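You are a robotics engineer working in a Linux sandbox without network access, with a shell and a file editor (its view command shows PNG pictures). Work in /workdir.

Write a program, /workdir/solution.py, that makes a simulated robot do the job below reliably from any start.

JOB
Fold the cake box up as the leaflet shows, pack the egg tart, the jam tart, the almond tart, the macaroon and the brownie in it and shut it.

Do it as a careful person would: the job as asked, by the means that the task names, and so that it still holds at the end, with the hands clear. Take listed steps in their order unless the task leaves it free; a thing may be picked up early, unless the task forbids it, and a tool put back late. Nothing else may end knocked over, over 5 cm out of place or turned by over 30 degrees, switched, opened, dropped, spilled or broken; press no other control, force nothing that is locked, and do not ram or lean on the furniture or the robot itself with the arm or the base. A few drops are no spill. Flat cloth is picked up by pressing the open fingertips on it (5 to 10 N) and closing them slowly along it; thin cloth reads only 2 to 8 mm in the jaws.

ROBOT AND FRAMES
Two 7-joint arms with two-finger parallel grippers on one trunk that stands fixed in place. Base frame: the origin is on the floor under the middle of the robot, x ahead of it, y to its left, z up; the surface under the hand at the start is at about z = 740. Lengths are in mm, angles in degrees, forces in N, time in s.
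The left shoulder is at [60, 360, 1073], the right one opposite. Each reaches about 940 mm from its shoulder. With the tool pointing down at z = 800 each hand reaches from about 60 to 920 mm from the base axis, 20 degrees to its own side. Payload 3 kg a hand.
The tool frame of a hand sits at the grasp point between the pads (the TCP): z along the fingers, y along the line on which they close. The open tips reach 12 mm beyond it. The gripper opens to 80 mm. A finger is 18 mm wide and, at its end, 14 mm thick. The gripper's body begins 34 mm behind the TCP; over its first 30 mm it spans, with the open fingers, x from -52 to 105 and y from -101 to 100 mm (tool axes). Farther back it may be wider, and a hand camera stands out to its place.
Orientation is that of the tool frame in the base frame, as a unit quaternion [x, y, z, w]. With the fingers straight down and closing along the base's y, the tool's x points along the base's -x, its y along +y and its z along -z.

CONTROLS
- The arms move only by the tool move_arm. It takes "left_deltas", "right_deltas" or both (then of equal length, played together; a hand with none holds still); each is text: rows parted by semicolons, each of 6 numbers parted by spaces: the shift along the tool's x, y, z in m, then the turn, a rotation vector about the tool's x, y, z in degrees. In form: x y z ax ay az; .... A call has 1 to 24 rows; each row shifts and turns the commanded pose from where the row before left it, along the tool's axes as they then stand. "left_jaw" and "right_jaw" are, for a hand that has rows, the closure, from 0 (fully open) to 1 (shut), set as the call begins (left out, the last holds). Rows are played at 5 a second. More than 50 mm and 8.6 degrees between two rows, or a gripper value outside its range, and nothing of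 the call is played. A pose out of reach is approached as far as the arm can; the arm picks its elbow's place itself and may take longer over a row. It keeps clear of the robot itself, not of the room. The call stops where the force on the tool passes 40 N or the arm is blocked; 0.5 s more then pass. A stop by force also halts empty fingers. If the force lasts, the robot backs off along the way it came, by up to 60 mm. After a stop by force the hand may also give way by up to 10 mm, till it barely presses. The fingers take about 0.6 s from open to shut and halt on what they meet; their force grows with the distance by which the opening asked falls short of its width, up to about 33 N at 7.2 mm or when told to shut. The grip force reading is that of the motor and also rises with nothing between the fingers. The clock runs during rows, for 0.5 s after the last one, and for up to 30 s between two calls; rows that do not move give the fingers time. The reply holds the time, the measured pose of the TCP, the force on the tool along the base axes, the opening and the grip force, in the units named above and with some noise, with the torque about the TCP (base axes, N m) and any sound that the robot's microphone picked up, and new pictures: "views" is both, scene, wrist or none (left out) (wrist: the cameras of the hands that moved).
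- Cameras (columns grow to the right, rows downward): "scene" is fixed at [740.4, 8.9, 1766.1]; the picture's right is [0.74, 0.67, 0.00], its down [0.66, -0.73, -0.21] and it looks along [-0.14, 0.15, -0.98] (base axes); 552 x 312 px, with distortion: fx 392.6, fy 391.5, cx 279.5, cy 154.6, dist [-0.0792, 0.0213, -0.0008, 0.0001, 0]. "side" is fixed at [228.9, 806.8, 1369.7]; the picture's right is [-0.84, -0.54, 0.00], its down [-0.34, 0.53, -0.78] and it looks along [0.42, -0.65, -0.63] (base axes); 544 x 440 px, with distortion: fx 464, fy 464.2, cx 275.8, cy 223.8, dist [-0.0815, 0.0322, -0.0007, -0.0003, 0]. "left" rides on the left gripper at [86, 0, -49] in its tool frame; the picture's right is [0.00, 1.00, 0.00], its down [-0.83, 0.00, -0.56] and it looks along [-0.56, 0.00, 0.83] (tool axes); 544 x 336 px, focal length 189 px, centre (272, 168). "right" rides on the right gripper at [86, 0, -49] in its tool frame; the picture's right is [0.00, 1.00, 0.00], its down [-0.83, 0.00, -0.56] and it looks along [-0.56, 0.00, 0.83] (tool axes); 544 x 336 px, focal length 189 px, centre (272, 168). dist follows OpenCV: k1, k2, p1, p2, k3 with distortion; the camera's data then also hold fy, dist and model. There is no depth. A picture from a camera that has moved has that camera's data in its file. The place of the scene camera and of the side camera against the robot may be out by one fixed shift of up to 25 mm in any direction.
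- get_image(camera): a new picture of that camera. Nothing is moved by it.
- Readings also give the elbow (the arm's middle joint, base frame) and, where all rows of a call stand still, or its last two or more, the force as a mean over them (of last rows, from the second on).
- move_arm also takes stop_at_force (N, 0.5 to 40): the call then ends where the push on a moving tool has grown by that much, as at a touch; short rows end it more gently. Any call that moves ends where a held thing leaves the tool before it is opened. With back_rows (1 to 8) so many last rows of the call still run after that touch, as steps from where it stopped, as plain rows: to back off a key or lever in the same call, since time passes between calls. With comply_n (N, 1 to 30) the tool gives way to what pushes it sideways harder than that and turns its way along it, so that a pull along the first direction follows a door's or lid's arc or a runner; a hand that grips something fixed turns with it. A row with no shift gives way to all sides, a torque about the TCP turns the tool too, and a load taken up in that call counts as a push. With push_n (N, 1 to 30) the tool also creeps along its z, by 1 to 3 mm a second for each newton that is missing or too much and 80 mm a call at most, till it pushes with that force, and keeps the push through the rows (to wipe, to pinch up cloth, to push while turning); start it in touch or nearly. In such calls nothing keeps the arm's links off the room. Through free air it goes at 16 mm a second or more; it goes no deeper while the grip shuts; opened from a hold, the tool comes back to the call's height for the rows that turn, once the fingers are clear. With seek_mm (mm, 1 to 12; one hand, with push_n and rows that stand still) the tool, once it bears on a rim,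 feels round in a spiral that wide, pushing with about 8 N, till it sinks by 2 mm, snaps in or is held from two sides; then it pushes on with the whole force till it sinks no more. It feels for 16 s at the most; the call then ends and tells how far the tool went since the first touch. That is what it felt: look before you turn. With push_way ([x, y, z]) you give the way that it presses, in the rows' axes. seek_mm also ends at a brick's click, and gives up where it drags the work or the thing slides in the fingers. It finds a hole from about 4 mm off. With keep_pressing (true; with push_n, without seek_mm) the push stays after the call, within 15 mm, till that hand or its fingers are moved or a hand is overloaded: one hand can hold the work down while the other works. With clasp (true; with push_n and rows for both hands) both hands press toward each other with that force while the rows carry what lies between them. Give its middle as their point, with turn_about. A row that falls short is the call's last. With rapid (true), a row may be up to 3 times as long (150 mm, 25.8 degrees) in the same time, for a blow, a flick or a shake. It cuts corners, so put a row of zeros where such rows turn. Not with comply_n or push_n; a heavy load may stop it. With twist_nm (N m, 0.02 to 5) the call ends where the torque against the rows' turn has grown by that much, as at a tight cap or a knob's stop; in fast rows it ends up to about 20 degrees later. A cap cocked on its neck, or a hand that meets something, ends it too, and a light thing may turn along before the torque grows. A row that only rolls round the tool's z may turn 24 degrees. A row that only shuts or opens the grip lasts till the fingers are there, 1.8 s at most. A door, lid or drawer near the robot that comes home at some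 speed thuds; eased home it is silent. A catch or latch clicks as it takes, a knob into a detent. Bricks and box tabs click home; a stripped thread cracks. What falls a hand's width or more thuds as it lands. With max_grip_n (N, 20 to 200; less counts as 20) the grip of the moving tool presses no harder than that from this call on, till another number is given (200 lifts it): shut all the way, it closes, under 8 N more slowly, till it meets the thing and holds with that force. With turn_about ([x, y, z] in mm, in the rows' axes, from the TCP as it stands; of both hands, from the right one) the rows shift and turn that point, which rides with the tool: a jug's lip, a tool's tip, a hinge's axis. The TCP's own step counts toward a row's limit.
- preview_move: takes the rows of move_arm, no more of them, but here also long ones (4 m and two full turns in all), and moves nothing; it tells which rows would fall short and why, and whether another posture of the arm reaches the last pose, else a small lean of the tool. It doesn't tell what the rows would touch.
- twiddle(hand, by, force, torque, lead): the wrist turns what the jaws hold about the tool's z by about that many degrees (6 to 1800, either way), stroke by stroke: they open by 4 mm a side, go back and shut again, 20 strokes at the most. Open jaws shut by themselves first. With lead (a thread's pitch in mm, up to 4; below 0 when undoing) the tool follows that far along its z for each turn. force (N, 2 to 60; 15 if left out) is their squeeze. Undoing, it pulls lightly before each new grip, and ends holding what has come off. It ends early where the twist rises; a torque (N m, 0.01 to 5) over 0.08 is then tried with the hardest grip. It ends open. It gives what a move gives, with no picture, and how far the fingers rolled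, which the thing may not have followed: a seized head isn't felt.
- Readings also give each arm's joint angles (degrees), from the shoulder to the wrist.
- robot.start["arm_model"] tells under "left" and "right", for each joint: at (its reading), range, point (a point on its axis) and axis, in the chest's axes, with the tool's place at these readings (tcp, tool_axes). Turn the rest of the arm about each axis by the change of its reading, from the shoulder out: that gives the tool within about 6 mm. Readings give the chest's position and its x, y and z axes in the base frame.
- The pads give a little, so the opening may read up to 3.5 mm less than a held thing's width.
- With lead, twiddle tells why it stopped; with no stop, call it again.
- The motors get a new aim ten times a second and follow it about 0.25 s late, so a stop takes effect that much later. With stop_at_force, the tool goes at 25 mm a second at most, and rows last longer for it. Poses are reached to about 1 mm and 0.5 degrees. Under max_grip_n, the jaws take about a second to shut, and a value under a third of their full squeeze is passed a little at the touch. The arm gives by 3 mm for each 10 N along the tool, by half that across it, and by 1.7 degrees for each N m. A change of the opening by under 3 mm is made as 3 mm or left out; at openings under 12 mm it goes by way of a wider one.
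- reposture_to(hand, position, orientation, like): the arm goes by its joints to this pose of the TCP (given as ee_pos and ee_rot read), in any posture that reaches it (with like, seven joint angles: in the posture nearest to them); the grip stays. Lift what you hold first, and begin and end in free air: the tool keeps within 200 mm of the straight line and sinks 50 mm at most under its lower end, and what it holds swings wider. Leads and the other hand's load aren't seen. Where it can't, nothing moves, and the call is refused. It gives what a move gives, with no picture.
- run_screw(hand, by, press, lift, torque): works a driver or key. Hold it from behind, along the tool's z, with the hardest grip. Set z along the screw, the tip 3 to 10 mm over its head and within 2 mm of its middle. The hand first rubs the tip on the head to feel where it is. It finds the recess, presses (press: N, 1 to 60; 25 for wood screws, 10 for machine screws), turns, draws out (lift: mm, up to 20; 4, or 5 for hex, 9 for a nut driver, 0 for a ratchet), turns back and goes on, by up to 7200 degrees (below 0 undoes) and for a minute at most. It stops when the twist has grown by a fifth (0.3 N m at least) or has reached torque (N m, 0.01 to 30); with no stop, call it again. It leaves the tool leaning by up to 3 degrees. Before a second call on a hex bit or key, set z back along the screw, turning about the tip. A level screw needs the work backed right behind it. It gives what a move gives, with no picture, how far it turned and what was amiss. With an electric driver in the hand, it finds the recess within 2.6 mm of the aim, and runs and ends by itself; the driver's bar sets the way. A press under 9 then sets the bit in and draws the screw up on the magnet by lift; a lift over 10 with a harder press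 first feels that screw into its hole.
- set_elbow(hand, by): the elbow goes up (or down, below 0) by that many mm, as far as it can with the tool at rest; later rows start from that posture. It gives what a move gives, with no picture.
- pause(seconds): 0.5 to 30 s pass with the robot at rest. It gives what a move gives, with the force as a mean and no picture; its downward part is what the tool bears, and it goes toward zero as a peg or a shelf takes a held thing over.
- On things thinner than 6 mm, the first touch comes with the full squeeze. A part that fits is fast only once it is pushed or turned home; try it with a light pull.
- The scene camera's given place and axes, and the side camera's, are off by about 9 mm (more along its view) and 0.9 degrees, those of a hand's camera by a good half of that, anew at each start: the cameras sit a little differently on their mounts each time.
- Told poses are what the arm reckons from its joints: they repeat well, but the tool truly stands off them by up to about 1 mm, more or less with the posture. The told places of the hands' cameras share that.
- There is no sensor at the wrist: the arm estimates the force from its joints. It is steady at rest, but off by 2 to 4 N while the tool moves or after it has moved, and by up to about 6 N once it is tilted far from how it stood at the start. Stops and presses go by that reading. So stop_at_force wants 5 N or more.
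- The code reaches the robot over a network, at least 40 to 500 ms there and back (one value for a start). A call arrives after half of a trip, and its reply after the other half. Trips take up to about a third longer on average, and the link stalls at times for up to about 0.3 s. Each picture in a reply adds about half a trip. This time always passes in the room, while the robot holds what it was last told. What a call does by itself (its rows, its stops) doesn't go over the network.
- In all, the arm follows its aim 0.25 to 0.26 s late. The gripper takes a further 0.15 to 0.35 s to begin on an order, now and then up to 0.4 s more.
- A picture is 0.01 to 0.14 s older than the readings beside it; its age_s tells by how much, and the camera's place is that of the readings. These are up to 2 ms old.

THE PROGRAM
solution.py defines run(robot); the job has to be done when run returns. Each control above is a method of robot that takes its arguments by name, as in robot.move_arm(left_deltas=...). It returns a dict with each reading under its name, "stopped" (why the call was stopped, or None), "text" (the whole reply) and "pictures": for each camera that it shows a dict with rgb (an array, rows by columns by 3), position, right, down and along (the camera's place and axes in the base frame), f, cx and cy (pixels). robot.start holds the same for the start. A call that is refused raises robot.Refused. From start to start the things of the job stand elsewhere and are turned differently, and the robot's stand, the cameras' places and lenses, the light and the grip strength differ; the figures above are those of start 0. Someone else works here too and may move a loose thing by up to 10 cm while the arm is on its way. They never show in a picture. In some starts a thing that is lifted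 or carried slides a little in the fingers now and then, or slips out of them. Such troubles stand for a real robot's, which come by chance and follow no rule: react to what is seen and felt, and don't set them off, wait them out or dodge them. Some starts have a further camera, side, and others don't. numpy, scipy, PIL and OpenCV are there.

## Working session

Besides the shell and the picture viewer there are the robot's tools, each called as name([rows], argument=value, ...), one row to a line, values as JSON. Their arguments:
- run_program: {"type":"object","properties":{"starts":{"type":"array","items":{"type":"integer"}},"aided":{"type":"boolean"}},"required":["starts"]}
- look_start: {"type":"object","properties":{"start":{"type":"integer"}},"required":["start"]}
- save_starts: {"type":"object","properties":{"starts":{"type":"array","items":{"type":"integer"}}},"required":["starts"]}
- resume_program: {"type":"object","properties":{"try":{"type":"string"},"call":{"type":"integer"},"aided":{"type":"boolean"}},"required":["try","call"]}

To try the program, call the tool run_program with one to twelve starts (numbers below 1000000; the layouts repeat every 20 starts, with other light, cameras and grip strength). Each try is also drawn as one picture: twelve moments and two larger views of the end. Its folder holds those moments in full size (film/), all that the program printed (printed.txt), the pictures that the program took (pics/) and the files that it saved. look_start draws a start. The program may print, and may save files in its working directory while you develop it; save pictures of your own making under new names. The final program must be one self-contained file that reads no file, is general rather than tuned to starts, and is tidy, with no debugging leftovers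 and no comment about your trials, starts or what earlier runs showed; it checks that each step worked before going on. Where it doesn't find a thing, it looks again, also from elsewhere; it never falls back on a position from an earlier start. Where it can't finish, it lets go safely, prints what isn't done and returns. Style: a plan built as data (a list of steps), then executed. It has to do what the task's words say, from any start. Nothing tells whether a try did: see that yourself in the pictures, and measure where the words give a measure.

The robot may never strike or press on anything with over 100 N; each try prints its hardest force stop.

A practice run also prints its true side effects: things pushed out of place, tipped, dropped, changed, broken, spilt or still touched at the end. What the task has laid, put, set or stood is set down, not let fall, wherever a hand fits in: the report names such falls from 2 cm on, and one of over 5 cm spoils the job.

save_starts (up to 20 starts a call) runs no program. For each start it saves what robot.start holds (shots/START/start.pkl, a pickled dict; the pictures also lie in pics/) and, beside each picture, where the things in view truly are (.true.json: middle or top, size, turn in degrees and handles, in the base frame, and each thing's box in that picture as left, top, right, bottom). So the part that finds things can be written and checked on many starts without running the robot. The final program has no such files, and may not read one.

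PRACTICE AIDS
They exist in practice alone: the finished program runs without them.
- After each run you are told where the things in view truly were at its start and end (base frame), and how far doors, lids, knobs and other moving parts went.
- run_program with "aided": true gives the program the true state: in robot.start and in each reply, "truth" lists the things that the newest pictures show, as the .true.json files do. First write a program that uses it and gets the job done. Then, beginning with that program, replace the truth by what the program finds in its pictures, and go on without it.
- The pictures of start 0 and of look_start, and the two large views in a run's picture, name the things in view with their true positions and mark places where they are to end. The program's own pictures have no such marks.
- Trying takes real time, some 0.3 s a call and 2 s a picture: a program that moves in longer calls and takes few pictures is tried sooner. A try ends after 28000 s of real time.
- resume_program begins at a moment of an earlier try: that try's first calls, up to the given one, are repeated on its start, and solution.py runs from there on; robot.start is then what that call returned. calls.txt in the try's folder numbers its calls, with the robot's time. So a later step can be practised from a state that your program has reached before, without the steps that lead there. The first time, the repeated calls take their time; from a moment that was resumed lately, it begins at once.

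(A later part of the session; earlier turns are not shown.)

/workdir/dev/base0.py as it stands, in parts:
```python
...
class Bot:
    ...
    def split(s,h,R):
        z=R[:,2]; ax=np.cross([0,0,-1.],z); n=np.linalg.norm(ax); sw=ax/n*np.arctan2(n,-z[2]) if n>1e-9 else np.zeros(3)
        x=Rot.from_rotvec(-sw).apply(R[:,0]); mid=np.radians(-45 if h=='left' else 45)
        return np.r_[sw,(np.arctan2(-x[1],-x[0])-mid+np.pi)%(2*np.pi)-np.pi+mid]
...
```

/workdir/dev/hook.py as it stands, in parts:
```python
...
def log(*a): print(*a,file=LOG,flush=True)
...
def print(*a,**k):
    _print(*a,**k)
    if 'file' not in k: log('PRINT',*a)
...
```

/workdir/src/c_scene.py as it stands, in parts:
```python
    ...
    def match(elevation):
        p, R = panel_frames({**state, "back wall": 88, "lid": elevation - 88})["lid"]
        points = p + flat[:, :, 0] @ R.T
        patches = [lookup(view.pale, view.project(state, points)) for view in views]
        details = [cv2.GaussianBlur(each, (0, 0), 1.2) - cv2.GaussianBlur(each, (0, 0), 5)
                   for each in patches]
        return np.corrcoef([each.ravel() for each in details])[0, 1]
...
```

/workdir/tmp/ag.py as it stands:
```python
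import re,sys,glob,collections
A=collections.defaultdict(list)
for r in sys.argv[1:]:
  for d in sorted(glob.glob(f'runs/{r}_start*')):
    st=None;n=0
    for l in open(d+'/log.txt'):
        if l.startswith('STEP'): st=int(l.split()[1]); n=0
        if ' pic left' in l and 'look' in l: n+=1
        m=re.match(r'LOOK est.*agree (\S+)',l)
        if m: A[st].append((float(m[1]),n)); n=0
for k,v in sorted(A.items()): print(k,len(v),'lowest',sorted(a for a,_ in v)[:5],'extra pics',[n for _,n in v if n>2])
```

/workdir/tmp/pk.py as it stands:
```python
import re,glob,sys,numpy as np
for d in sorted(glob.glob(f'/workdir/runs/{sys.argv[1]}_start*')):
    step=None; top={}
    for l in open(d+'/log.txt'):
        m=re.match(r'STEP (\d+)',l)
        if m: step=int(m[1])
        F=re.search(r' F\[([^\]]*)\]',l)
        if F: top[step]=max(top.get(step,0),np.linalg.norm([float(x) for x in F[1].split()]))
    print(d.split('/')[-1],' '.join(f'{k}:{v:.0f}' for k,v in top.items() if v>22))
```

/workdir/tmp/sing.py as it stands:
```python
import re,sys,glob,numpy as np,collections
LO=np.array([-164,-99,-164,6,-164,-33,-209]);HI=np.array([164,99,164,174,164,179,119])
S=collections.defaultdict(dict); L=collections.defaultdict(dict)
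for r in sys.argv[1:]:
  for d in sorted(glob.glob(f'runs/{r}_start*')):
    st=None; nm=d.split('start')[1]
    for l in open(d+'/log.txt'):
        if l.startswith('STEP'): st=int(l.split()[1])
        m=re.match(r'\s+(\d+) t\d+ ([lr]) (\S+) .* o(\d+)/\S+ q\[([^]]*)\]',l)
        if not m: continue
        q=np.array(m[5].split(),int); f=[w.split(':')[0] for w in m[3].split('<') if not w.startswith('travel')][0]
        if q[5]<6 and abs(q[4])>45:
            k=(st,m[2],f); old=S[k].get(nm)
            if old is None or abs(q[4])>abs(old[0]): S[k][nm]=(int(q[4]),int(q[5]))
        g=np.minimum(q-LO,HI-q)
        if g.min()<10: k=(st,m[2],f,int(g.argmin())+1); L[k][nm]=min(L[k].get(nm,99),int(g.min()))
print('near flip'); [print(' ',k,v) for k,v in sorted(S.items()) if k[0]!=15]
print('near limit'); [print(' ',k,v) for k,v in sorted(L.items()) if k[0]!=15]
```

```bash
cd /workdir && cp -r src src_081; ./sm 081 | grep -v "LID elev\|done, calls"; grep -h "LID elev" runs/081*/log.txt | awk '{printf $3" "}'; echo; python3 - <<'E'
import glob,re
first=[];second=[]
for d in sorted(glob.glob('/workdir/runs/081_*')):
    L=open(d+'/log.txt').read().split('\n')
    for i,l in enumerate(L):
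        if ' pic ' in l and 'check_held' in l:
            v=[float(re.search(r' (\d\.\d\d) tru',x)[1]) for x in L[i+1:i+3] if x.startswith('HELD')]
            (first if 'pick' in l else second).append(min(v))
    print(d[-3:],'None spots',sum('None tru' in l and l.startswith('SPOT') and re.match(r'SPOT \D+ None tru',l) is not None for l in L),'hovers',sum('pic right hover' in l for l in L)//2,end=' | ')
print(); print('lift',sorted(first)[-8:]); print('slot',sorted(second)[-8:])
E
python3 tmp/pk.py 081 | tail -12 | cut -c1-200; python3 tmp/ag.py 081 | tail -14 | cut -c1-200; python3 tmp/sing.py 081 | tail -14 | cut -c1-200
```

```text
== 081_start120: 654 lines, last STEP 23 call 534 t1041 shut the lid
  s10 243 l set_down:891<heave:884<raise_front:1255 STOP stopped in row 13 (left hand): the force on the tool changed by a
== 081_start121: 647 lines, last STEP 23 call 528 t901 shut the lid
  s10 238 l set_down:891<heave:884<raise_front:1255 STOP stopped in row 13 (left hand): the force on the tool changed by a
== 081_start122: 676 lines, last STEP 23 call 552 t1072 shut the lid
  s18 PRINT Could not pack the egg tart: the egg tart is not in the fingers
== 081_start123: 675 lines, last STEP 23 call 554 t958 shut the lid
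== 081_start124: 661 lines, last STEP 23 call 539 t1133 shut the lid
== 081_start125: 698 lines, last STEP 23 call 570 t925 shut the lid
  s21 PRINT Could not pack the macaroon: the macaroon is not in the fingers
== 081_start126: 671 lines, last STEP 23 call 550 t892 shut the lid
== 081_start127: 628 lines, last STEP 23 call 510 t984 shut the lid
== 081_start128: 651 lines, last STEP 23 call 530 t1028 shut the lid
== 081_start129: 667 lines, last STEP 23 call 546 t924 shut the lid
== 081_start130: 689 lines, last STEP 23 call 564 t958 shut the lid
  s20 PRINT Could not pack the almond tart: the almond tart is not in the fingers
== 081_start138: 667 lines, last STEP 23 call 546 t938 shut the lid
182.0 183.0 182.0 182.0 182.0 181.0 182.0 181.0 182.0 182.0 182.0 181.0 
120 None spots 0 hovers 5 | 121 None spots 0 hovers 5 | 122 None spots 0 hovers 6 | 123 None spots 0 hovers 5 | 124 None spots 1 hovers 6 | 125 None spots 0 hovers 7 | 126 None spots 0 hovers 5 | 127 None spots 0 hovers 5 | 128 None spots 1 hovers 6 | 129 None spots 1 hovers 5 | 130 None spots 0 hovers 6 | 138 None spots 0 hovers 5 | 
lift [0.06, 0.06, 0.07, 0.07, 0.08, 0.11, 0.49, 0.58]
slot [0.08, 0.09, 0.09, 0.1, 0.1, 0.1, 0.12, 0.58]
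081_start120 4:27 5:25
081_start121 4:27 5:23
081_start122 2:22 4:27 5:25 10:24 12:23 15:26 23:23
081_start123 4:25 5:30
081_start124 4:23
081_start125 4:26 5:31
081_start126 1:24 4:24 5:33 10:23
081_start127 4:23 10:23
081_start128 4:23 5:25
081_start129 4:24 5:30
081_start130 4:25 5:27
081_start138 5:27
7 12 lowest [0.65, 0.66, 0.69, 0.75, 0.77] extra pics []
8 12 lowest [0.68, 0.69, 0.71, 0.74, 0.74] extra pics []
9 12 lowest [0.75, 0.76, 0.76, 0.81, 0.82] extra pics []
10 12 lowest [0.68, 0.79, 0.8, 0.82, 0.83] extra pics []
11 12 lowest [0.8, 0.81, 0.83, 0.83, 0.84] extra pics []
12 12 lowest [0.62, 0.65, 0.66, 0.66, 0.67] extra pics []
13 12 lowest [0.59, 0.62, 0.62, 0.62, 0.63] extra pics [4]
14 12 lowest [0.73, 0.74, 0.75, 0.75, 0.76] extra pics []
15 12 lowest [0.73, 0.73, 0.73, 0.74, 0.75] extra pics []
16 12 lowest [0.79, 0.81, 0.82, 0.82, 0.83] extra pics []
17 12 lowest [0.72, 0.74, 0.74, 0.75, 0.75] extra pics []
18 1 lowest [0.74] extra pics []
20 1 lowest [0.75] extra pics []
21 1 lowest [0.71] extra pics []
near flip
near limit
  (0, 'l', 'picture', 7) {'123': 9, '124': 9, '130': 6}
  (1, 'l', 'park', 4) {'124': 5, '126': 4}
  (1, 'l', 'picture', 4) {'126': 8}
  (2, 'l', 'drive_over', 6) {'122': 7}
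  (2, 'l', 'park', 4) {'124': 5, '126': 4}
  (2, 'l', 'picture', 4) {'120': 9, '123': 8, '126': 9, '128': 7}
  (14, 'l', 'drive_over', 6) {'122': 9}
```

View /workdir/runs/081_start125/film.png

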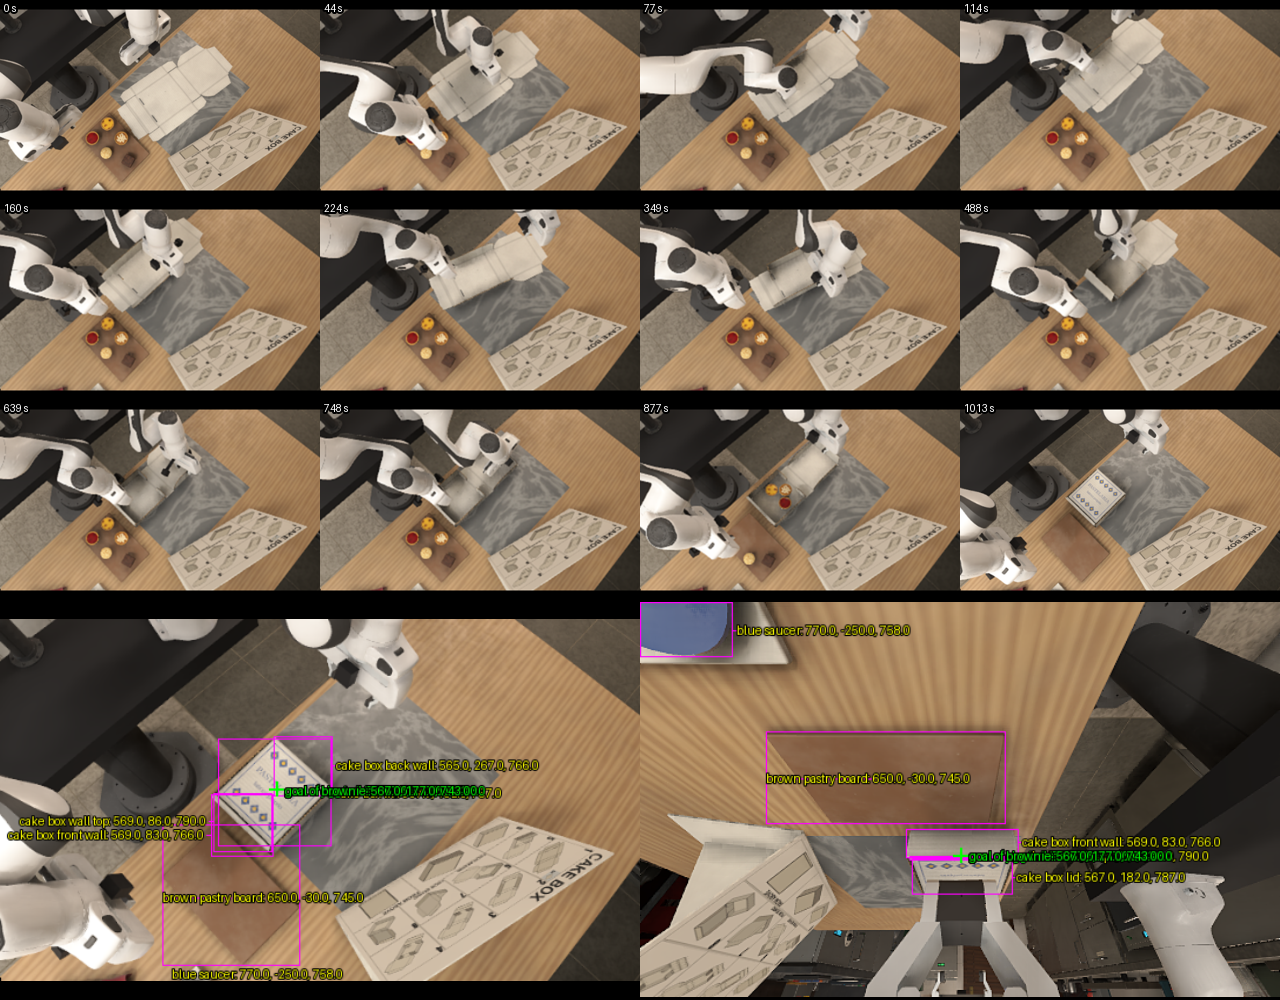

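```bash
cd /workdir && ls && cat build && wc -l src/*.py && grep -n "HELD" runs/081_start12[25]/printed.txt runs/081_start130/printed.txt | head -60
```

```text
build
dev
ed.py
kin.py
lg
log.txt
mk
mock.py
mock2.py
pics
runs
shots
sm
solution.py
src
src_061
src_066
src_067
src_074
src_078
src_081
start0
tmp
tools.py
vt.py
#!/usr/bin/env python3
"""build [final] | [last=N] [from=runs/DIR:STEP] [exp=name]"""
import sys,glob,pickle,base64
src=''.join(open(f).read() for f in sorted(glob.glob('/workdir/src/[a-g]_*.py')))
o=dict(a.split('=') for a in sys.argv[1:] if '=' in a)
if 'final' not in sys.argv:
    src+=open('/workdir/dev/hook.py').read()
    if 'last' in o: src+=f"LAST={o['last']}\n"
    if 'from' in o:
        d,s=o['from'].split(':'); n,st=pickle.load(open(f'/workdir/runs/{d}/states.pkl','rb'))[int(s)]
        src+=f"STATE={base64.b64encode(st)!r}; FIRST={s}; CALL={n}\n"; print('resume',d,'call',n)
    if 'exp' in o: src+=open(f"/workdir/dev/{o['exp']}.py").read()
compile(src,'solution.py','exec'); open('/workdir/solution.py','w').write(src)
   52 src/a_head.py
  281 src/b_model.py
  168 src/c_scene.py
  129 src/d_arms.py
  122 src/e_poses.py
  859 src/f_job.py
   54 src/g_plan.py
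 1665 total
```

```bash
cd /workdir && ls runs/081_start125 && ./lg 081_start125 21 | head -70; grep -n -i "held\|fingers" runs/081_start122/printed.txt runs/081_start125/printed.txt runs/081_start130/printed.txt | head -40
```

```text
calls.txt
film
film.png
log.txt
pics
printed.txt
solution.py
states.pkl
STEP 21 call 503 t847 pack the macaroon
 504 t850 r find_again:1449<pack:1526 n11 p[81.3 -253.5 131.5] F[-0.9 1.1 -1.1] o58/0 
 505 t850 pic right find_again:1450<pack:1526
SPOT macaroon [652.3 -76.1 750. -0. ] tru None None None
 506 t852 r hover:1486<pick:1495<pack:1528 n6 p[20.8 -219.7 95.9] F[-2.4 -0.3 -1.7] o58/0 
 507 t852 pic right hover:1488<pick:1495<pack:1528
 508 t854 r hover:1489<pick:1495<pack:1528 n4 p[80.4 -255.1 72.9] F[-3. 0.3 -2.6] o58/0 
 509 t854 pic right hover:1490<pick:1495<pack:1528
SPOT macaroon [653. -72.3 750. -0. ] tru None None None
 510 t855 r pick:1504<pack:1528 n5 p[81.2 -250.6 31.4] F[-2.3 -1.2 -2.6] o58/0 
 511 t857 r pick:1505<pack:1528 n4 p[81.2 -250.7 31.1] F[-2.3 -1.2 -2.7] o43/0 
 512 t857 pic right glance:1473<pick:1507<pack:1528
 513 t859 r pick:1508<pack:1528 n4 p[81.3 -250.8 55. ] F[-2.4 1.1 -3.3] o43/1 
 514 t859 pic right glance:1473<check_held:1477<pick:1509
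HELD macaroon 0.01 tru {} None
 515 t860 r put_in_slot:1515<pack:1528 n3 p[80.7 -251.2 83.3] F[-1.9 -0.3 -1.9] o43/0 
 516 t861 r put_in_slot:1516<pack:1528 n12 p[69.9 -231.6 83. ] F[-1.3 -0.1 -1.9] o43/0 STOP stopped in row 2 (right hand): the held thing left the too
 517 t864 r put_in_slot:1516<pack:1528 n12 p[-32.6 -46.2 84.1] F[-0.6 -0.6 -3.5] o43/0 
 518 t864 pic right glance:1473<put_in_slot:1517<pack:1528
 519 t865 r put_in_slot:1518<pack:1528 n3 p[-33.1 -45.7 61.1] F[-1.8 -0.8 -2.4] o43/0 
 520 t865 pic right glance:1473<check_held:1477<put_in_slot:1519
HELD macaroon 0.58 tru {} None
HELD macaroon 0.64 tru {} None
PRINT Could not pack the macaroon: the macaroon is not in the fingers
 521 t866 r release:942<let_go:913 n1 p[-33.2 -45.8 61.1] F[-1.6 -0.8 -2.5] o63/0 
 522 t868 r release:943<let_go:913 n6 p[-33.2 -46. 131.3] F[-0.1 0.8 -2.9] o63/0 
 523 t870 r park:842<let_go:913 n6 p[-0. -235.4 190. ] F[-1.8 0. -2.5] o63/0 
 524 t874 l picture:948<look:960 n14 p[-44.7 -19.3 165. ] F[-0.7 0. 0.3] o73/0 
 525 t874 pic left picture:950<look:960<inspect_tray:1404
LOOK est [568.4, 177.8] 0.7 BW=1 FW=89 IW=98 LB=89 LF=90 LW=91 LS=90 LID=-1 FL=66 RB=90 RF=90 RW=90 RS=90 WT=82 agree 0.71 cpu 0.1
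 526 t877 l park:842<inspect_tray:1405 n14 p[0.2 235.7 187.2] F[1. -0.5 -0.8] o73/0 
 527 t880 r find_again:1449<pack:1526 n11 p[81.9 -250.3 132.4] F[-3.3 0.8 -1.3] o63/0 
 528 t880 pic right find_again:1450<pack:1526
SPOT macaroon [677.4 -82.1 750. -0. ] tru None None None
 529 t882 r hover:1486<pick:1495<pack:1528 n6 p[45.2 -225.1 96.9] F[-2. 0.5 -4.3] o57/0 
 530 t882 pic right hover:1488<pick:1495<pack:1528
 531 t884 r hover:1489<pick:1495<pack:1528 n4 p[106. -260.7 74.4] F[-1.9 0.3 -3.3] o57/0 
 532 t884 pic right hover:1490<pick:1495<pack:1528
SPOT macaroon [678.5 -79.1 750. -0. ] tru None None None
 533 t885 r pick:1504<pack:1528 n5 p[107.2 -256.8 32.4] F[-1.9 1.6 -2. ] o57/0 
 534 t887 r pick:1505<pack:1528 n4 p[107.2 -256.8 32.4] F[-1.9 1.7 -2. ] o43/1 
 535 t887 pic right glance:1473<pick:1507<pack:1528
 536 t889 r pick:1508<pack:1528 n4 p[106.7 -257.3 56.3] F[-2.8 -0.3 -3.3] o43/1 
 537 t889 pic right glance:1473<check_held:1477<pick:1509
HELD macaroon 0.02 tru {} None
 538 t890 r put_in_slot:1515<pack:1528 n3 p[107. -257.2 84. ] F[-2.6 1.3 -2.6] o43/1 
 539 t893 r put_in_slot:1516<pack:1528 n13 p[-33.5 -45.7 84.2] F[-1.7 -0.7 -3.3] o43/0 
 540 t893 pic right glance:1473<put_in_slot:1517<pack:1528
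 541 t894 r put_in_slot:1518<pack:1528 n3 p[-33.7 -45.4 60.9] F[-1. 0.7 -2.9] o43/1 
 542 t894 pic right glance:1473<check_held:1477<put_in_slot:1519
HELD macaroon 0.03 tru {} None
HELD macaroon 0.02 tru {} None
 543 t896 r put_in_slot:1520<pack:1528 n4 p[-33.6 -45.4 25.8] F[-1.3 1.9 -2.9] o43/1 
 544 t897 r put_in_slot:1521<pack:1528 n2 p[-33.8 -45.8 25.4] F[-1.2 1.9 -2.5] o48/0 
 545 t899 r put_in_slot:1523<pack:1528 n5 p[-33.7 -45.4 116.1] F[-2.8 -0.4 -3.6] o48/0 
 546 t899 pic right pack:1529
SPOT macaroon [536.5 128.1 743. -0. ] tru None None None
STEP 22 call 546 t899 pack the brownie
 547 t901 r find_again:1449<pack:1526 n8 p[166.3 -210.8 132.3] F[-3.7 0.2 -1.8] o48/0 
 548 t901 pic right find_again:1450<pack:1526
SPOT brownie [737.8 -34.4 750. 17.8] tru None None None
 549 t905 r hover:1486<pick:1495<pack:1528 n13 p[100.4 -234.8 96.6] F[-1.2 -0.4 -3.7] o54/0 
 550 t905 pic right hover:1488<pick:1495<pack:1528
 551 t906 r hover:1489<pick:1495<pack:1528 n4 p[166.6 -212.9 73.8] F[-2.4 -1.8 -2.3] o54/0 
 552 t906 pic right hover:1490<pick:1495<pack:1528
SPOT brownie [735.9 -27.2 750. 16.5] tru None None None
 553 t908 r hover:1486<pick:1495<pack:1528 n3 p[97.2 -225.4 97.2] F[-1.3 0. -2.4] o54/0 
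 554 t908 pic right hover:1488<pick:1495<pack:1528
 555 t910 r hover:1489<pick:1495<pack:1528 n4 p[165.1 -206.3 74.2] F[-2.1 0.4 -2.5] o54/0 
 556 t910 pic right hover:1490<pick:1495<pack:1528
runs/081_start122/printed.txt:1:Could not pack the egg tart: the egg tart is not in the fingers
runs/081_start125/printed.txt:1:Could not pack the macaroon: the macaroon is not in the fingers
runs/081_start130/printed.txt:1:Could not pack the almond tart: the almond tart is not in the fingers
```

```bash
cd /workdir && cat src/a_head.py src/g_plan.py src/d_arms.py
```

```text
"""Fold the cake box, pack the five pastries in it and shut it.

Lengths are in mm, angles in degrees, forces in N. The box frame lies on the table under the
middle of the base: x across the box (the left side is at -x), y toward the lid, z up.
"""
from collections import namedtuple
from contextlib import suppress
from functools import partial
from itertools import combinations, product

import cv2
import numpy as np
from scipy.spatial.transform import Rotation

X, Y, Z = np.eye(3)
TABLE = 740.0
Pose = namedtuple("Pose", "p R")


class Trouble(Exception):
    """A step did not work."""


# ---------------------------------------------------------------- geometry

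def sin(angle):
    return np.sin(np.radians(angle))


def cos(angle):
    return np.cos(np.radians(angle))


def vec(*values):
    return np.array(values, float)


def unit(v):
    return v / np.maximum(np.linalg.norm(v, axis=-1, keepdims=True), 1e-9)


def heading(angle):
    return vec(cos(angle), sin(angle), 0)


def turn(axis, angle):
    return cv2.Rodrigues(np.radians(angle) * unit(axis))[0]


def wrap(angle, period=360):
    return (angle + period / 2) % period - period / 2


# ---------------------------------------------------------------- the plan

# The review is the look that tells how things stand after the step has failed.
Step = namedtuple("Step", "what action review")


def crease_step(what, action, name):
    return Step(what.format(name), partial(action, name=name), partial(Job.look_at, name=name))


PLAN = [
    Step("find the blank, the table's edge and the pastries", Job.survey, Job.find_blank),
    crease_step("fold up the {}", Job.fold_left_side, "left side"),
    crease_step("fold up the {}", Job.fold_right_side, "right side"),
    Step("slide the blank back onto the table", Job.move_to_work, Job.look_at_sides),
    *(Step(f"set the {side} upright", partial(Job.set_side_upright, name=side), Job.look_at_sides)
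      for side in SIDES),
    *(crease_step("fold in the {}", Job.fold_ear, ear) for ear in EARS),
    Step("fold up the front wall", Job.raise_front, Job.look_at_front),
    Step("slide the tray next to the pastries", Job.move_to_pastries, Job.look_at_front),
    Step("lock the inner wall's tabs", Job.lock_front, Job.look_at_front),
    crease_step("fold up the {}", Job.raise_back, "back wall"),
    *(crease_step("fold the {}", Job.fold_lid_flap, flap)
      for flap in ("right lid wing", "left lid wing", "lid flap")),
    Step("look into the open box", Job.inspect_tray, Job.let_go),
    *(Step(f"pack the {name}", partial(Job.pack, name=name), Job.inspect_tray)
      for name in PASTRIES),
    Step("shut the lid", Job.shut, partial(Job.measure_lid, find_tray=True)),
]
ATTEMPTS = 4


def carry_out(job, step):
    """Try a step a few times, letting go and looking afresh in between."""
    for attempt in range(ATTEMPTS):
        try:
            if attempt:
                step.review(job)
            step.action(job)
            return True
        except (Trouble, job.arms.robot.Refused) as trouble:
            print(f"Could not {step.what}: {trouble}")
            job.let_go()
    return False


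def run(robot):
    job = Job(robot)
    for number, step in enumerate(PLAN):
        if not carry_out(job, step):
            print("Not done:", "; ".join(each.what for each in PLAN[number:]))
            return
    print("The box is folded, packed and shut.")

# ---------------------------------------------------------------- the arms

TIP, FINGER, PAD = 12.2, 14.0, 17.8  # tips beyond the TCP, a finger's thickness, a pad's height
SIDE_OF = {"left": 1, "right": -1}
SHOULDER = {hand: vec(60, 360 * side, TABLE) for hand, side in SIDE_OF.items()}


def attitude(camera, toward=X, lean=0):
    """The tool pointing down with its camera to one side, the wrist leaning toward another."""
    z = -(sin(lean) * toward + cos(lean) * Z)
    x = unit(camera - z * (camera @ z))
    return np.stack([x, np.cross(z, x), z], axis=1)


def tips_at(point, R):
    return Pose(point - TIP * R[:, 2], R)


def shifted(pose, by):
    return Pose(pose.p + by, pose.R)


def at_height(pose, z):
    return shifted(pose, (z - pose.p[2]) * Z)


def drawn_back(pose, distance):
    return shifted(pose, -distance * pose.R[:, 2])


def swung(pose, pivot, axis, angle):
    R = turn(axis, angle)
    return Pose(pivot + R @ (pose.p - pivot), R @ pose.R)


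def swing_and_twist(hand, R):
    """The tool's lean as a rotation vector, and its turn within the range that the wrist has."""
    swing = unit(np.cross(-Z, R[:, 2])) * np.degrees(np.arccos(np.clip(-R[2, 2], -1, 1)))
    x = Rotation.from_rotvec(-swing, degrees=True).apply(R[:, 0])
    middle = -45 * SIDE_OF[hand]
    return np.r_[swing, middle + wrap(np.degrees(np.arctan2(-x[1], -x[0])) - middle)]


def between(hand, start, end, step, swivel):
    """Evenly spaced poses from start to end, at most step mm and swivel degrees apart."""
    a, b = swing_and_twist(hand, start.R), swing_and_twist(hand, end.R)
    count = max(np.linalg.norm(end.p - start.p) / step, np.linalg.norm(b - a) / swivel, 1)
    poses = []
    for share in np.linspace(0, 1, int(np.ceil(count - 1e-6)) + 1)[1:]:
        angles = a + share * (b - a)
        R = Rotation.from_rotvec(angles[:3], degrees=True).as_matrix() @ turn(Z, angles[3])
        poses.append(Pose(start.p + share * (end.p - start.p), R @ attitude(-X)))
    return poses


def row(start, end):
    rotation = Rotation.from_matrix(start.R.T @ end.R).as_rotvec(degrees=True)
    return " ".join(f"{v:.6f}" for v in (*(start.R.T @ (end.p - start.p) / 1000), *rotation))


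class Arms:
    """Moves the hands through poses in the base frame and keeps track of what they were told."""

    def __init__(self, robot):
        self.robot, self.reply, self.clicks = robot, robot.start, 0
        self.aim = {hand: self.measured(hand) for hand in SIDE_OF}
        self.fell_short = dict.fromkeys(SIDE_OF, False)

    def measured(self, hand):
        return Pose(vec(*self.reply[f"{hand}_ee_pos"]),
                    Rotation.from_quat(self.reply[f"{hand}_ee_rot"]).as_matrix())

    def rest(self, hand):
        """The hand stands still in free air, so it is where it was told to be."""
        self.aim[hand] = self.measured(hand)

    def reposture(self, hand, pose=None, roll=0):
        """Go by the joints to the pose, or out to the side, with the elbow on top and the
        forearm rolled by about that much."""
        p, R = pose or Pose(vec(620, 420 * SIDE_OF[hand], 980), self.aim[hand].R)
        like = [0.3 * roll, 15, 0, 120, roll, 45,
                SIDE_OF[hand] * swing_and_twist(hand, R)[3] - 0.5 * roll]
        with suppress(self.robot.Refused):
            self.reply = self.robot.reposture_to(
                hand=hand, position=p.tolist(), like=list(map(float, like)),
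                orientation=Rotation.from_matrix(R).as_quat().tolist())
        self.rest(hand)

    def wound_up(self, hand):
        """The upper arm winds up over many moves."""
        return abs(self.reply[f"{hand}_joint angles"][2]) >= 45

    def opening(self, hand):
        return self.reply[f"{hand}_opening"]

    def push(self, hand):
        return self.reply[f"{hand}_contact_force"][2]

    def view(self, hand):
        picture = self.robot.get_image(camera=hand)["pictures"][hand]
        return View(hand, picture, self.measured(hand), self.opening(hand))

    def move(self, hand, poses, opening=None, step=35, swivel=7, touch=None):
        """Go through the poses; with touch, only until the hand is pushed back that hard."""
        options, interruptions = {"stop_at_force": touch} if touch else {}, 0
        if opening is not None:
            options[f"{hand}_jaw"] = float(np.clip(1 - opening / 80, 0, 1))
        while poses:
            poses = [pose for start, end in zip([self.aim[hand], *poses], poses)
                     for pose in between(hand, start, end, step, swivel)]
            played, poses = poses[:24], poses[24:]
            rows = "; ".join(map(row, [self.aim[hand], *played], played))
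            self.reply = self.robot.move_arm(**{f"{hand}_deltas": rows}, **options)
            self.clicks += self.reply["text"].partition("heard:")[2].count("click")
            stopped, short = self.reply["stopped"], "out of reach" in self.reply["text"]
            self.aim[hand] = self.measured(hand) if stopped or short else played[-1]
            self.fell_short[hand] = short and not stopped
            if stopped and "held thing" in stopped and interruptions < 4:
                # Soft food sets this stop off too; a picture later tells whether it is still held.
                here, interruptions = self.aim[hand], interruptions + 1
                gaps = [np.linalg.norm(p - here.p) + 100 * np.linalg.norm(R - here.R)
                        for p, R in played]
                poses = played[int(np.argmin(gaps)):] + poses
            elif stopped and touch:
                return
            elif stopped or short:
                raise Trouble(f"the {hand} arm stopped: {stopped or 'out of reach'}")
```

```bash
cd /workdir && sed -n 1,430p src/f_job.py
```

```text
# ---------------------------------------------------------------- the job

PLACE = {"x": 8, "y": 8, "yaw": 3}
SPRUNG = dict(zip(FRONT, (50.0, 53.0, 15.0)))
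LOCKED = dict(zip(FRONT + SIDES + EARS[:2], (89.0, 82.0, 98.0, 90.0, 90.0, 90.0, 90.0)))
SPRING_BACK = 0.575
# From the box's middle to the nearest pastry: for the blank, for a hand at its front ears,
# for a hand under its front wall, and for the tray
BLANK_GAP, WORK_GAP, FRONT_GAP, PACK_GAP = 275, 300, 318, 170

# crease: (how far it is bent at first, how far at most, lowest, wanted and highest angle of rest)
Bend = namedtuple("Bend", "first most low wanted high")
BENDS = {
    **dict.fromkeys(SIDES, Bend(162, 168, 81, 85, 97)),
    **dict.fromkeys(["left front ear", "right front ear"], Bend(163, 182, 77, 83, 100)),
    **dict.fromkeys(["left back ear", "right back ear"], Bend(176, 186, 84, 88, 100)),
    **dict.fromkeys(["left lid wing", "right lid wing"], Bend(162, 176, 89, 94, 110)),
    "lid flap": Bend(120, 150, 60, 68, 85),
}

# After work on a crease: where along the box to look, and the ranges of the hinges that have moved
LYING = {"back wall": (0, 24), "lid": (0, 24)}
SIGHTS = {
    "left side": (0, {"left side": (0, 110)}),
    "right side": (0, {"left side": (60, 110), "right side": (0, 110)}),
    **{ear: (0, {ear: (0, 120)}) for ear in EARS},
    "back wall": (210, {"back wall": (0, 60), "lid": (0, 48)}),
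    **{name: (FOLDS[name].hinge[1] - 25, {**LYING, name: (0, 120)}) for name in LID[2:]},
}

# Keys of on_inner_wall. The front wall comes up first, or the inner wall would drag an ear inward.
ROLL = [(50, 118, 6), (70, 136, 10), (92, 156, 20), (92, 170, 34), (88, 190, 38)]

# Keys of lid_sweep. Near its hinge, the push on the lid also keeps the back wall upright;
# once that hinge has been bent it gives easily, and the push has to move there sooner.
FIRST_SWING = [(14, 14, 155, 70), (25, 38, 152, 66), (48, 68, 148, 64), (60, 89, 130, 70),
               (70, 105, 80, 68), (80, 118, 36, 60), (90, 132, 26, 52), (90, 150, 28, 30)]
LATER_SWING = [(14, 14, 155, 70), (25, 38, 152, 66), (32, 70, 148, 66), (34, 92, 140, 70),
               (36, 99, 100, 70), (44, 103, 60, 68), (57, 109, 32, 62), (72, 118, 18, 55),
               (90, 132, 26, 52), (90, 150, 28, 30)]


def carried_by(hinge):
    """The panels that turn with a hinge."""
    return [hinge] + [name for child in HINGES if MODEL[child].parent == hinge
                      for name in carried_by(child)]


class Job:
    def __init__(self, robot):
        self.arms = Arms(robot)
        self.box = dict.fromkeys(["yaw", *HINGES, *MOUNT["left"], *MOUNT["right"]], 0.0)
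        between_hands = np.mean([aim.p for aim in self.arms.aim.values()], axis=0)
        self.box.update(x=between_hands[0], y=between_hands[1], z=TABLE)
        self.edge = self.board = self.board_side = None
        self.pastries = {}  # the foot point of each pastry that is not yet packed
        self.packed = {}
        self.bent = {}  # how far each crease was last bent
        self.locked = False
        self.pinching = {}  # for a hand that holds a wall: its height when the box is on the table
        self.taken_from = None  # the right hand's pose when it gripped the pastry that it holds

    # ------------------------------------------------------------ moving in the box frame

    def go(self, hand, *poses, **manner):
        self.arms.move(hand, [self.in_base_frame(pose) for pose in poses], **manner)

    def in_base_frame(self, pose):
        p, R = frame_of(self.box)
        return Pose(p + R @ pose.p, R @ pose.R)

    def in_box_frame(self, pose):
        p, R = frame_of(self.box)
        return Pose(R.T @ (pose.p - p), R.T @ pose.R)

    def at(self, hand):
        return self.in_box_frame(self.arms.aim[hand])

    def travel(self, hand, pose, opening=None):
        """Go to the pose over the top of the tray."""
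        over = [at_height(each, CLEAR_HEIGHT) for each in (self.at(hand), pose)
                if each.p[2] < CLEAR_HEIGHT]
        self.go(hand, *over, pose, opening=opening)

    def park(self, hand, distance=235):
        side = SIDE_OF[hand]
        place = Pose(vec(0, distance * side, 190), attitude(side * Y, side * Y, 15))
        if np.linalg.norm(self.at(hand).p - place.p) > 25:
            self.travel(hand, place)
        if hand == "left" and self.arms.wound_up(hand):
            self.arms.reposture(hand)
            self.travel(hand, place)
        self.arms.rest(hand)

    def set_posture(self, hand, pose, roll=0):
        """Put the elbow on top, high above the pose, so that the wrist will not flip over there."""
        above = at_height(pose, 165)
        self.travel(hand, above)
        self.arms.reposture(hand, self.in_base_frame(above), roll)

    def pressed(self, hand, pose, depth):
        """The pose that presses straight down, at about 2 N a mm, as the arm gives."""
        outward = unit((pose.p - self.in_box_frame(Pose(SHOULDER[hand], pose.R)).p) * (1, 1, 0))
        return shifted(pose, -depth * (Z + 0.25 * outward))

    def bear_down(self, hand, pose):
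        """Come slowly to press on something; the jolt of the first touch may stop the arm once."""
        try:
            self.go(hand, pose, step=1.6, swivel=2)
        except Trouble:
            self.go(hand, pose, step=0.8, swivel=1)

    def pinch(self, hand, side, y, lean=20):
        """Take hold of a side wall from above."""
        toward = SIDE_OF[hand] * Y
        grip = Pose(vec(side * 86.5, y, PINCH_HEIGHT), attitude(toward, toward, lean))
        self.travel(hand, drawn_back(grip, 45), opening=54)
        self.go(hand, grip, step=12)
        self.pinching[hand] = PINCH_HEIGHT
        self.go(hand, grip, grip, grip, grip, opening=0)
        self.check_pinch(hand)

    def check_pinch(self, hand):
        if self.arms.opening(hand) < HALF_CARD:
            del self.pinching[hand]
            raise Trouble("the wall is not in the fingers")

    def heave(self, hand, height):
        """Hold the pinched wall this far above the table; below 0, press it down."""
        if height <= 0 and self.at(hand).p[2] > self.pinching[hand] + 3:
            self.set_down(hand, self.at(hand))
        self.go(hand, at_height(self.at(hand), self.pinching[hand] + height), step=6)
        self.check_pinch(hand)

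    def set_down(self, hand, grip):
        """Lower the pinched box; it meets the table early if it has slid in the fingers."""
        self.check_pinch(hand)
        self.go(hand, at_height(grip, self.pinching[hand]), step=5, swivel=2, touch=14)
        self.pinching[hand] = self.at(hand).p[2]
        if self.arms.reply["stopped"]:
            self.go(hand, at_height(grip, self.pinching[hand]), step=5, swivel=2)

    def slide(self, hand, x, y, yaw=0):
        """Slide the box by its pinched wall."""
        self.heave(hand, 1)
        grip = self.at(hand)
        self.box.update(x=x, y=y, yaw=yaw)
        self.go(hand, grip, step=10, swivel=2)

    def unpinch(self, hand):
        del self.pinching[hand]
        self.go(hand, self.at(hand), opening=40)
        self.go(hand, drawn_back(self.at(hand), 60), step=20)

    def let_go(self):
        """Put down what is held and take both hands clear."""
        for hand in ("right", "left"):
            for move in (self.release, self.park, self.unjam):
                with suppress(Trouble, self.arms.robot.Refused):
                    move(hand)

    def unjam(self, hand):
        """With a joint at its end the hand rises only bit by bit; up there it has room to turn."""
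        if not self.arms.fell_short[hand]:
            return
        for _ in range(40):
            if self.at(hand).p[2] > 170:
                self.arms.reposture(hand)
                return self.park(hand)
            try:
                self.go(hand, at_height(self.at(hand), 190), step=45)
            except Trouble:
                if not self.arms.fell_short[hand]:
                    raise

    def release(self, hand):
        if hand in self.pinching:
            with suppress(Trouble):
                self.heave(hand, 0)
        if hand in self.pinching:
            self.unpinch(hand)
        elif hand == "right" and self.taken_from:
            self.travel(hand, shifted(self.taken_from, 30 * Z))
            self.go(hand, self.taken_from, step=5, touch=12)
            self.taken_from = None
            self.release(hand)
        elif self.at(hand).p[2] < CLEAR_HEIGHT:
            opening = self.arms.opening(hand)
            self.go(hand, self.at(hand), opening=min(opening + 20, 80) if opening > 10 else None)
            self.go(hand, drawn_back(self.at(hand), 70), step=12)

    # ------------------------------------------------------------ looking

    def picture(self, hand, x, y, z, camera=-X):
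        self.travel(hand, Pose(vec(x, y, z), attitude(camera)))
        self.arms.rest(hand)
        return self.arms.view(hand)

    def look(self, y=0, moved=(), unsure=()):
        """Find the box again; moved gives the range in which each of some hinges may now stand."""
        loose = {name for hinge in moved for name in carried_by(hinge)}
        known = [name for name in PANELS if name not in unsure]
        steady = card([name for name in known if name not in loose])
        nearest = vec(max(-45, 395 - self.box["x"]), y, self.headroom(y))
        for offset, enough in (((0, 0, 0), 0.6), ((-30, 20, 70), 0.56), ((20, 0, 110), 0.52)):
            # One picture cannot tell a steep wall from a shallow one on the same line of sight.
            views = [self.picture("left", *(nearest + offset + x * X))
                     for x in ((0, 100) if moved else (0,))]
            for lost in (False, True):
                box = dict(self.box)
                if lost:
                    search_place(box, views[0], steady, 120, 30)
                fit(box, views, steady, PLACE, (10, 6, 3, 2))
                for hinges in self.search_order(moved):
                    ranges = {h: np.arange(moved[h][0], moved[h][1] + 1, 3.0 * len(hinges))
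                              for h in hinges}
                    shape = card(carried_by(hinges[0]))
                    search_values(box, views, shape, ranges, 1.5 * len(hinges))
                bent = {h: 4 for h in HINGES
                        if (box[h] != 0 or h in moved) and not (self.locked and h in LOCKED)}
                fit(box, views, card(known), {**PLACE, **bent}, (5, 3, 2, 2))
                if agreement(box, views, card(known), least=100) > enough:
                    self.box = box
                    return views[0]
        raise Trouble("the box is not to be made out")

    def look_at(self, name):
        self.look(*SIGHTS[name])

    def look_at_sides(self):
        self.look(0, dict.fromkeys(SIDES, (30, 110)))

    @staticmethod
    def search_order(moved):
        """The moved hinges in groups: the back wall and the lid are searched together."""
        pair = ("back wall", "lid") if {"back wall", "lid"} <= set(moved) else ()
        return [pair] * bool(pair) + [(hinge,) for hinge in moved if hinge not in pair]

    def headroom(self, y):
        """A height for the looking hand that is clear of the lid."""
        frames = panel_frames(self.box)
        points = np.vstack([frames[name].p + MODEL[name].points @ frames[name].R.T for name in LID])
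        points = (points - frame_of(self.box).p) @ frame_of(self.box).R
        return max(165, np.max(points[np.abs(points[:, 1] - y) < 150, 2], initial=0) + 50)

    def find_blank(self):
        """Find the flat blank under the left hand, or else from further places."""
        blank = card(PANELS, outline_only=True)
        for place in (None, vec(480, 230, 1090), vec(600, 100, 1090), vec(450, 60, 1090)):
            if place is not None:
                self.arms.move("left", [Pose(place, attitude(-X))])
            view = self.arms.view("left")
            box = {**self.box, "x": view.tool.p[0] + 60, "y": view.tool.p[1] - 60, "yaw": 0.0}
            search_place(box, view, card(PANELS), 240, 40)
            fit(box, [view], blank, {**PLACE, **mount_errors("left")}, (12, 8, 4, 2))
            if agreement(box, [view], blank, least=100) > 0.6:
                self.box.update({key: box[key] for key in PLACE})
                return
        raise Trouble("the blank is not to be seen")

    def survey(self):
        """Calibrate both hand cameras on the blank; find the table's edge and the pastries."""
        self.find_blank()
        self.park("right")
        utmost = heading(270 - max(self.box["yaw"], 0))  # as far as the wrist turns
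        left = [self.picture("left", *place) for place in
                ((-40, 150, 230, Y), (-60, 80, 230, -X), (-40, 30, 230, utmost))]
        self.park("left")
        right = [self.picture("right", *place) for place in
                 ((-70, -170, 210, -Y), (-80, -160, 190, -X))]
        blank = card(PANELS, outline_only=True)
        free = {**PLACE, **mount_errors("left"), **mount_errors("right")}
        fit(self.box, left + right, blank, free, (16, 12, 8, 4, 2, 2))
        if min(agreement(self.box, views, blank) for views in (left, right)) < 0.65:
            raise Trouble("the pictures of the blank do not agree")
        self.edge = find_table_edge(self.box, left[::2])
        self.find_board()
        self.park("right")

    def find_board(self):
        for x, y, z in ((-130, -260, 270), (-220, -260, 300), (-30, -260, 270), (-130, -380, 300)):
            place = vec(self.box["x"] + x, self.box["y"] + y, TABLE + z)
            self.travel("right", self.in_box_frame(Pose(place, attitude(-X))))
            around = vec(place[0] + 90, place[1], BOARD)
            found = find_pastries(self.box, self.arms.view("right"), PASTRIES, around, 240)
            if len(found) > len(self.pastries):
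                self.pastries = {name: frame_of(pastry).p for name, pastry in found.items()}
            if len(found) == len(PASTRIES):
                break
        if len(self.pastries) < 3:
            raise Trouble("the pastries are not to be seen")
        self.board = np.mean(list(self.pastries.values()), axis=0)
        self.pastries = {name: self.pastries.get(name, self.board) for name in PASTRIES}
        self.board_side = max(foot[1] for foot in self.pastries.values())

    # ------------------------------------------------------------ creases

    def next_bend(self, name):
        """How far to bend this crease now, or None if it rests where it should."""
        bend, rest = BENDS[name], self.box[name]
        if rest > bend.high:
            raise Trouble(f"the {name} stands at {rest:.0f} degrees")
        if rest >= bend.low:
            return None
        if rest < 0.65 * bend.wanted or name not in self.bent:
            return bend.first
        return min(self.bent[name] + (bend.wanted - rest) / SPRING_BACK, bend.most)

    def stand_fork(self, hand, fold, lean, opening, depth):
        lever = (opening / 2 + FINGER * (lean > 0)) * cos(lean) - TIP * sin(lean)
        return self.pressed(hand, fork(fold, lean + 0.0032 * depth * lever, opening), depth)

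    def drive_over(self, hand, fold, start, top):
        """With the fork standing and wide open, bend the flap to the top angle and let it back."""
        lean_now, opening = fork_setting(fold, start)[0], 80
        for angle in (*np.arange(start, top), top):
            lean, wanted = fork_setting(fold, angle)
            if opening - wanted >= 3.3 or abs(lean - lean_now) > 3 or angle == top:
                lean_now, opening = lean, wanted if opening - wanted >= 3.1 else opening
                self.go(hand, self.stand_fork(hand, fold, lean, opening, 8.5),
                        opening=opening, step=8, swivel=4)
        self.go(hand, self.stand_fork(hand, fold, lean_now, opening, 4), step=3)
        for angle in np.linspace(top, SPRING_BACK * top - 14, 5)[1:]:
            lean, opening = fork_setting(fold, angle)
            self.go(hand, self.stand_fork(hand, fold, lean, opening, 4), opening=opening, step=12)
        self.go(hand, *(shifted(self.at(hand), z * Z) for z in (4, 8, 14, 30, 55, 80)))

    def lift_hooked(self, hand, fold, top):
        """The outer finger is under the flap's edge: stand the fork up and bend the flap."""
        self.go(hand, hook(fold, fold.hinge - (fold.length - 8.5) * fold.inward + 23 * Z, -10),
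                step=3, swivel=3)
        self.bear_down(hand, self.stand_fork(hand, fold, -2, 80, 8))
        self.drive_over(hand, fold, fold.leans[0][0] + 3, top)

    def bend_further(self, name, top):
        """Come down astride a flap that already stands, and bend it further."""
        fold = FOLDS[name]
        start = max(self.box[name] - 12, 45)
        lean = fork_setting(fold, start)[0]
        self.travel("left", shifted(fork(fold, lean, 80), 55 * Z - 6 * fold.inward), opening=80)
        self.go("left", shifted(fork(fold, lean, 80), 8 * Z - 6 * fold.inward), step=15)
        self.bear_down("left", self.stand_fork("left", fold, lean, 80, 10))
        self.drive_over("left", fold, start, top)

    def settle(self, name, bend):
        """Call bend with a growing top angle until the crease rests where it should."""
        for _ in range(3):
            top = self.next_bend(name)
            if top is None or top == self.bent.get(name) == BENDS[name].most:
                break
            bend(top)
            self.bent[name] = top
        if self.next_bend(name) and self.box[name] < BENDS[name].low - 9:
            raise Trouble(f"the {name} springs back to {self.box[name]:.0f} degrees")

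    # ------------------------------------------------------------ the sides

    def place(self, gap):
        """The x, y and yaw of the box this far from the pastries, within reach of both arms."""
        y = max(self.board_side + gap, 110)
        x = np.clip(640 - 0.4 * y, self.edge + 100, self.edge + 170)
        stretch = np.linalg.norm((vec(x, y, TABLE) - SHOULDER["right"]))
        return x, y, -np.clip((stretch - 750) / 4, 0, 24)

    def drag_to_edge(self, point):
        """Drag the blank by the fingertips until this point is just short of the table's edge."""
        for _ in range(5):
            p, R = frame_of(self.box)
            dx = self.edge + 14 - 9 * abs(R[0, 1]) - (p + R @ point)[0]
            dy = self.place(BLANK_GAP)[1] - p[1]
            if -5 < dx < 4 and abs(dy) < 15:
                return
            way = np.array([(np.clip(dx, -abs(dy), 0), dy, 0), (dx, dy, 0)]) @ R / 0.94
            press = tips_at(vec(0, 65, 2 * HALF_CARD - 5), attitude(Y))
            self.travel("left", shifted(press, 13 * Z), opening=0)
            self.bear_down("left", press)
            self.go("left", *(shifted(press, each) for each in way), step=10)
            self.go("left", shifted(self.at("left"), 20 * Z), step=7)
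            self.box.update(x=p[0] + dx, y=p[1] + dy)
            self.look(60)
        raise Trouble("the blank does not follow the fingers")

    def fold_left_side(self, name):
        """Let the side jut out over the table's edge and hook it from below."""
        if self.box[name] > 50:
            return
        hand, other, fold = "right", "left", FOLDS[name]
        at_edge = vec(self.edge + 100, self.place(BLANK_GAP)[1], TABLE)
        if np.linalg.norm(at_edge - SHOULDER[hand]) > 820:
            hand, other, fold = other, hand, fold._replace(hinge=fold.hinge * X, camera=Y)
        self.drag_to_edge(fold.hinge)
        rim = fold.hinge - fold.length * fold.inward - 5.5 * Z
        self.park(other)
        self.travel(hand, shifted(hook(fold, rim - 9 * X, -20), 30 * Z), opening=80)
        self.go(hand, hook(fold, rim - 9 * X, -20), hook(fold, rim + 7 * X, -20), step=7)
        for lean in (-19, -2):
            self.bear_down(hand, self.stand_fork(hand, fold, lean, 80, 10))
        self.drive_over(hand, fold, 23, fold.leans[-1][0])
        self.park("right")
        self.look_at(name)
        if self.box[name] < 55:
            raise Trouble("the left side is not up")

    def fold_right_side(self, name):
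        """Tip the blank over the table's edge, so that a finger gets under the far side."""
        overhang = 40
        if self.box[name] > 42:
            return
        self.park("left")
        self.pinch("right", -1, -20)
        self.slide("right", self.edge + 86.5 - overhang, self.place(BLANK_GAP)[1])
        self.box["left side"] = 90.0
        self.look(230)
        fold, grip = FOLDS[name], self.at("right")
        pivot = vec(self.edge - self.box["x"], 0, 0)
        rim = Pose(fold.hinge + (fold.length - 6) * X, grip.R)
        lever = rim.p[0] + 6 - pivot[0]
        high, low = np.degrees(46 / lever), np.degrees(28 / lever)
        under = hook(fold, swung(rim, pivot, -Y, low).p, -28)
        self.set_posture("left", shifted(under, 25 * X))
        self.travel("left", shifted(under, 25 * X + 70 * Z), opening=80)
        self.go("right", swung(shifted(grip, -Z), pivot, -Y, high), step=3, swivel=3)
        self.go("left", shifted(under, 25 * X), step=15)
        self.go("left", under, step=6)
        self.go("right", swung(shifted(grip, -Z), pivot, -Y, low - 1), step=3, swivel=3)
        self.unpinch("right")
        self.park("right")
        self.lift_hooked("left", fold, fold.leans[-1][0])
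        self.look_at(name)
```

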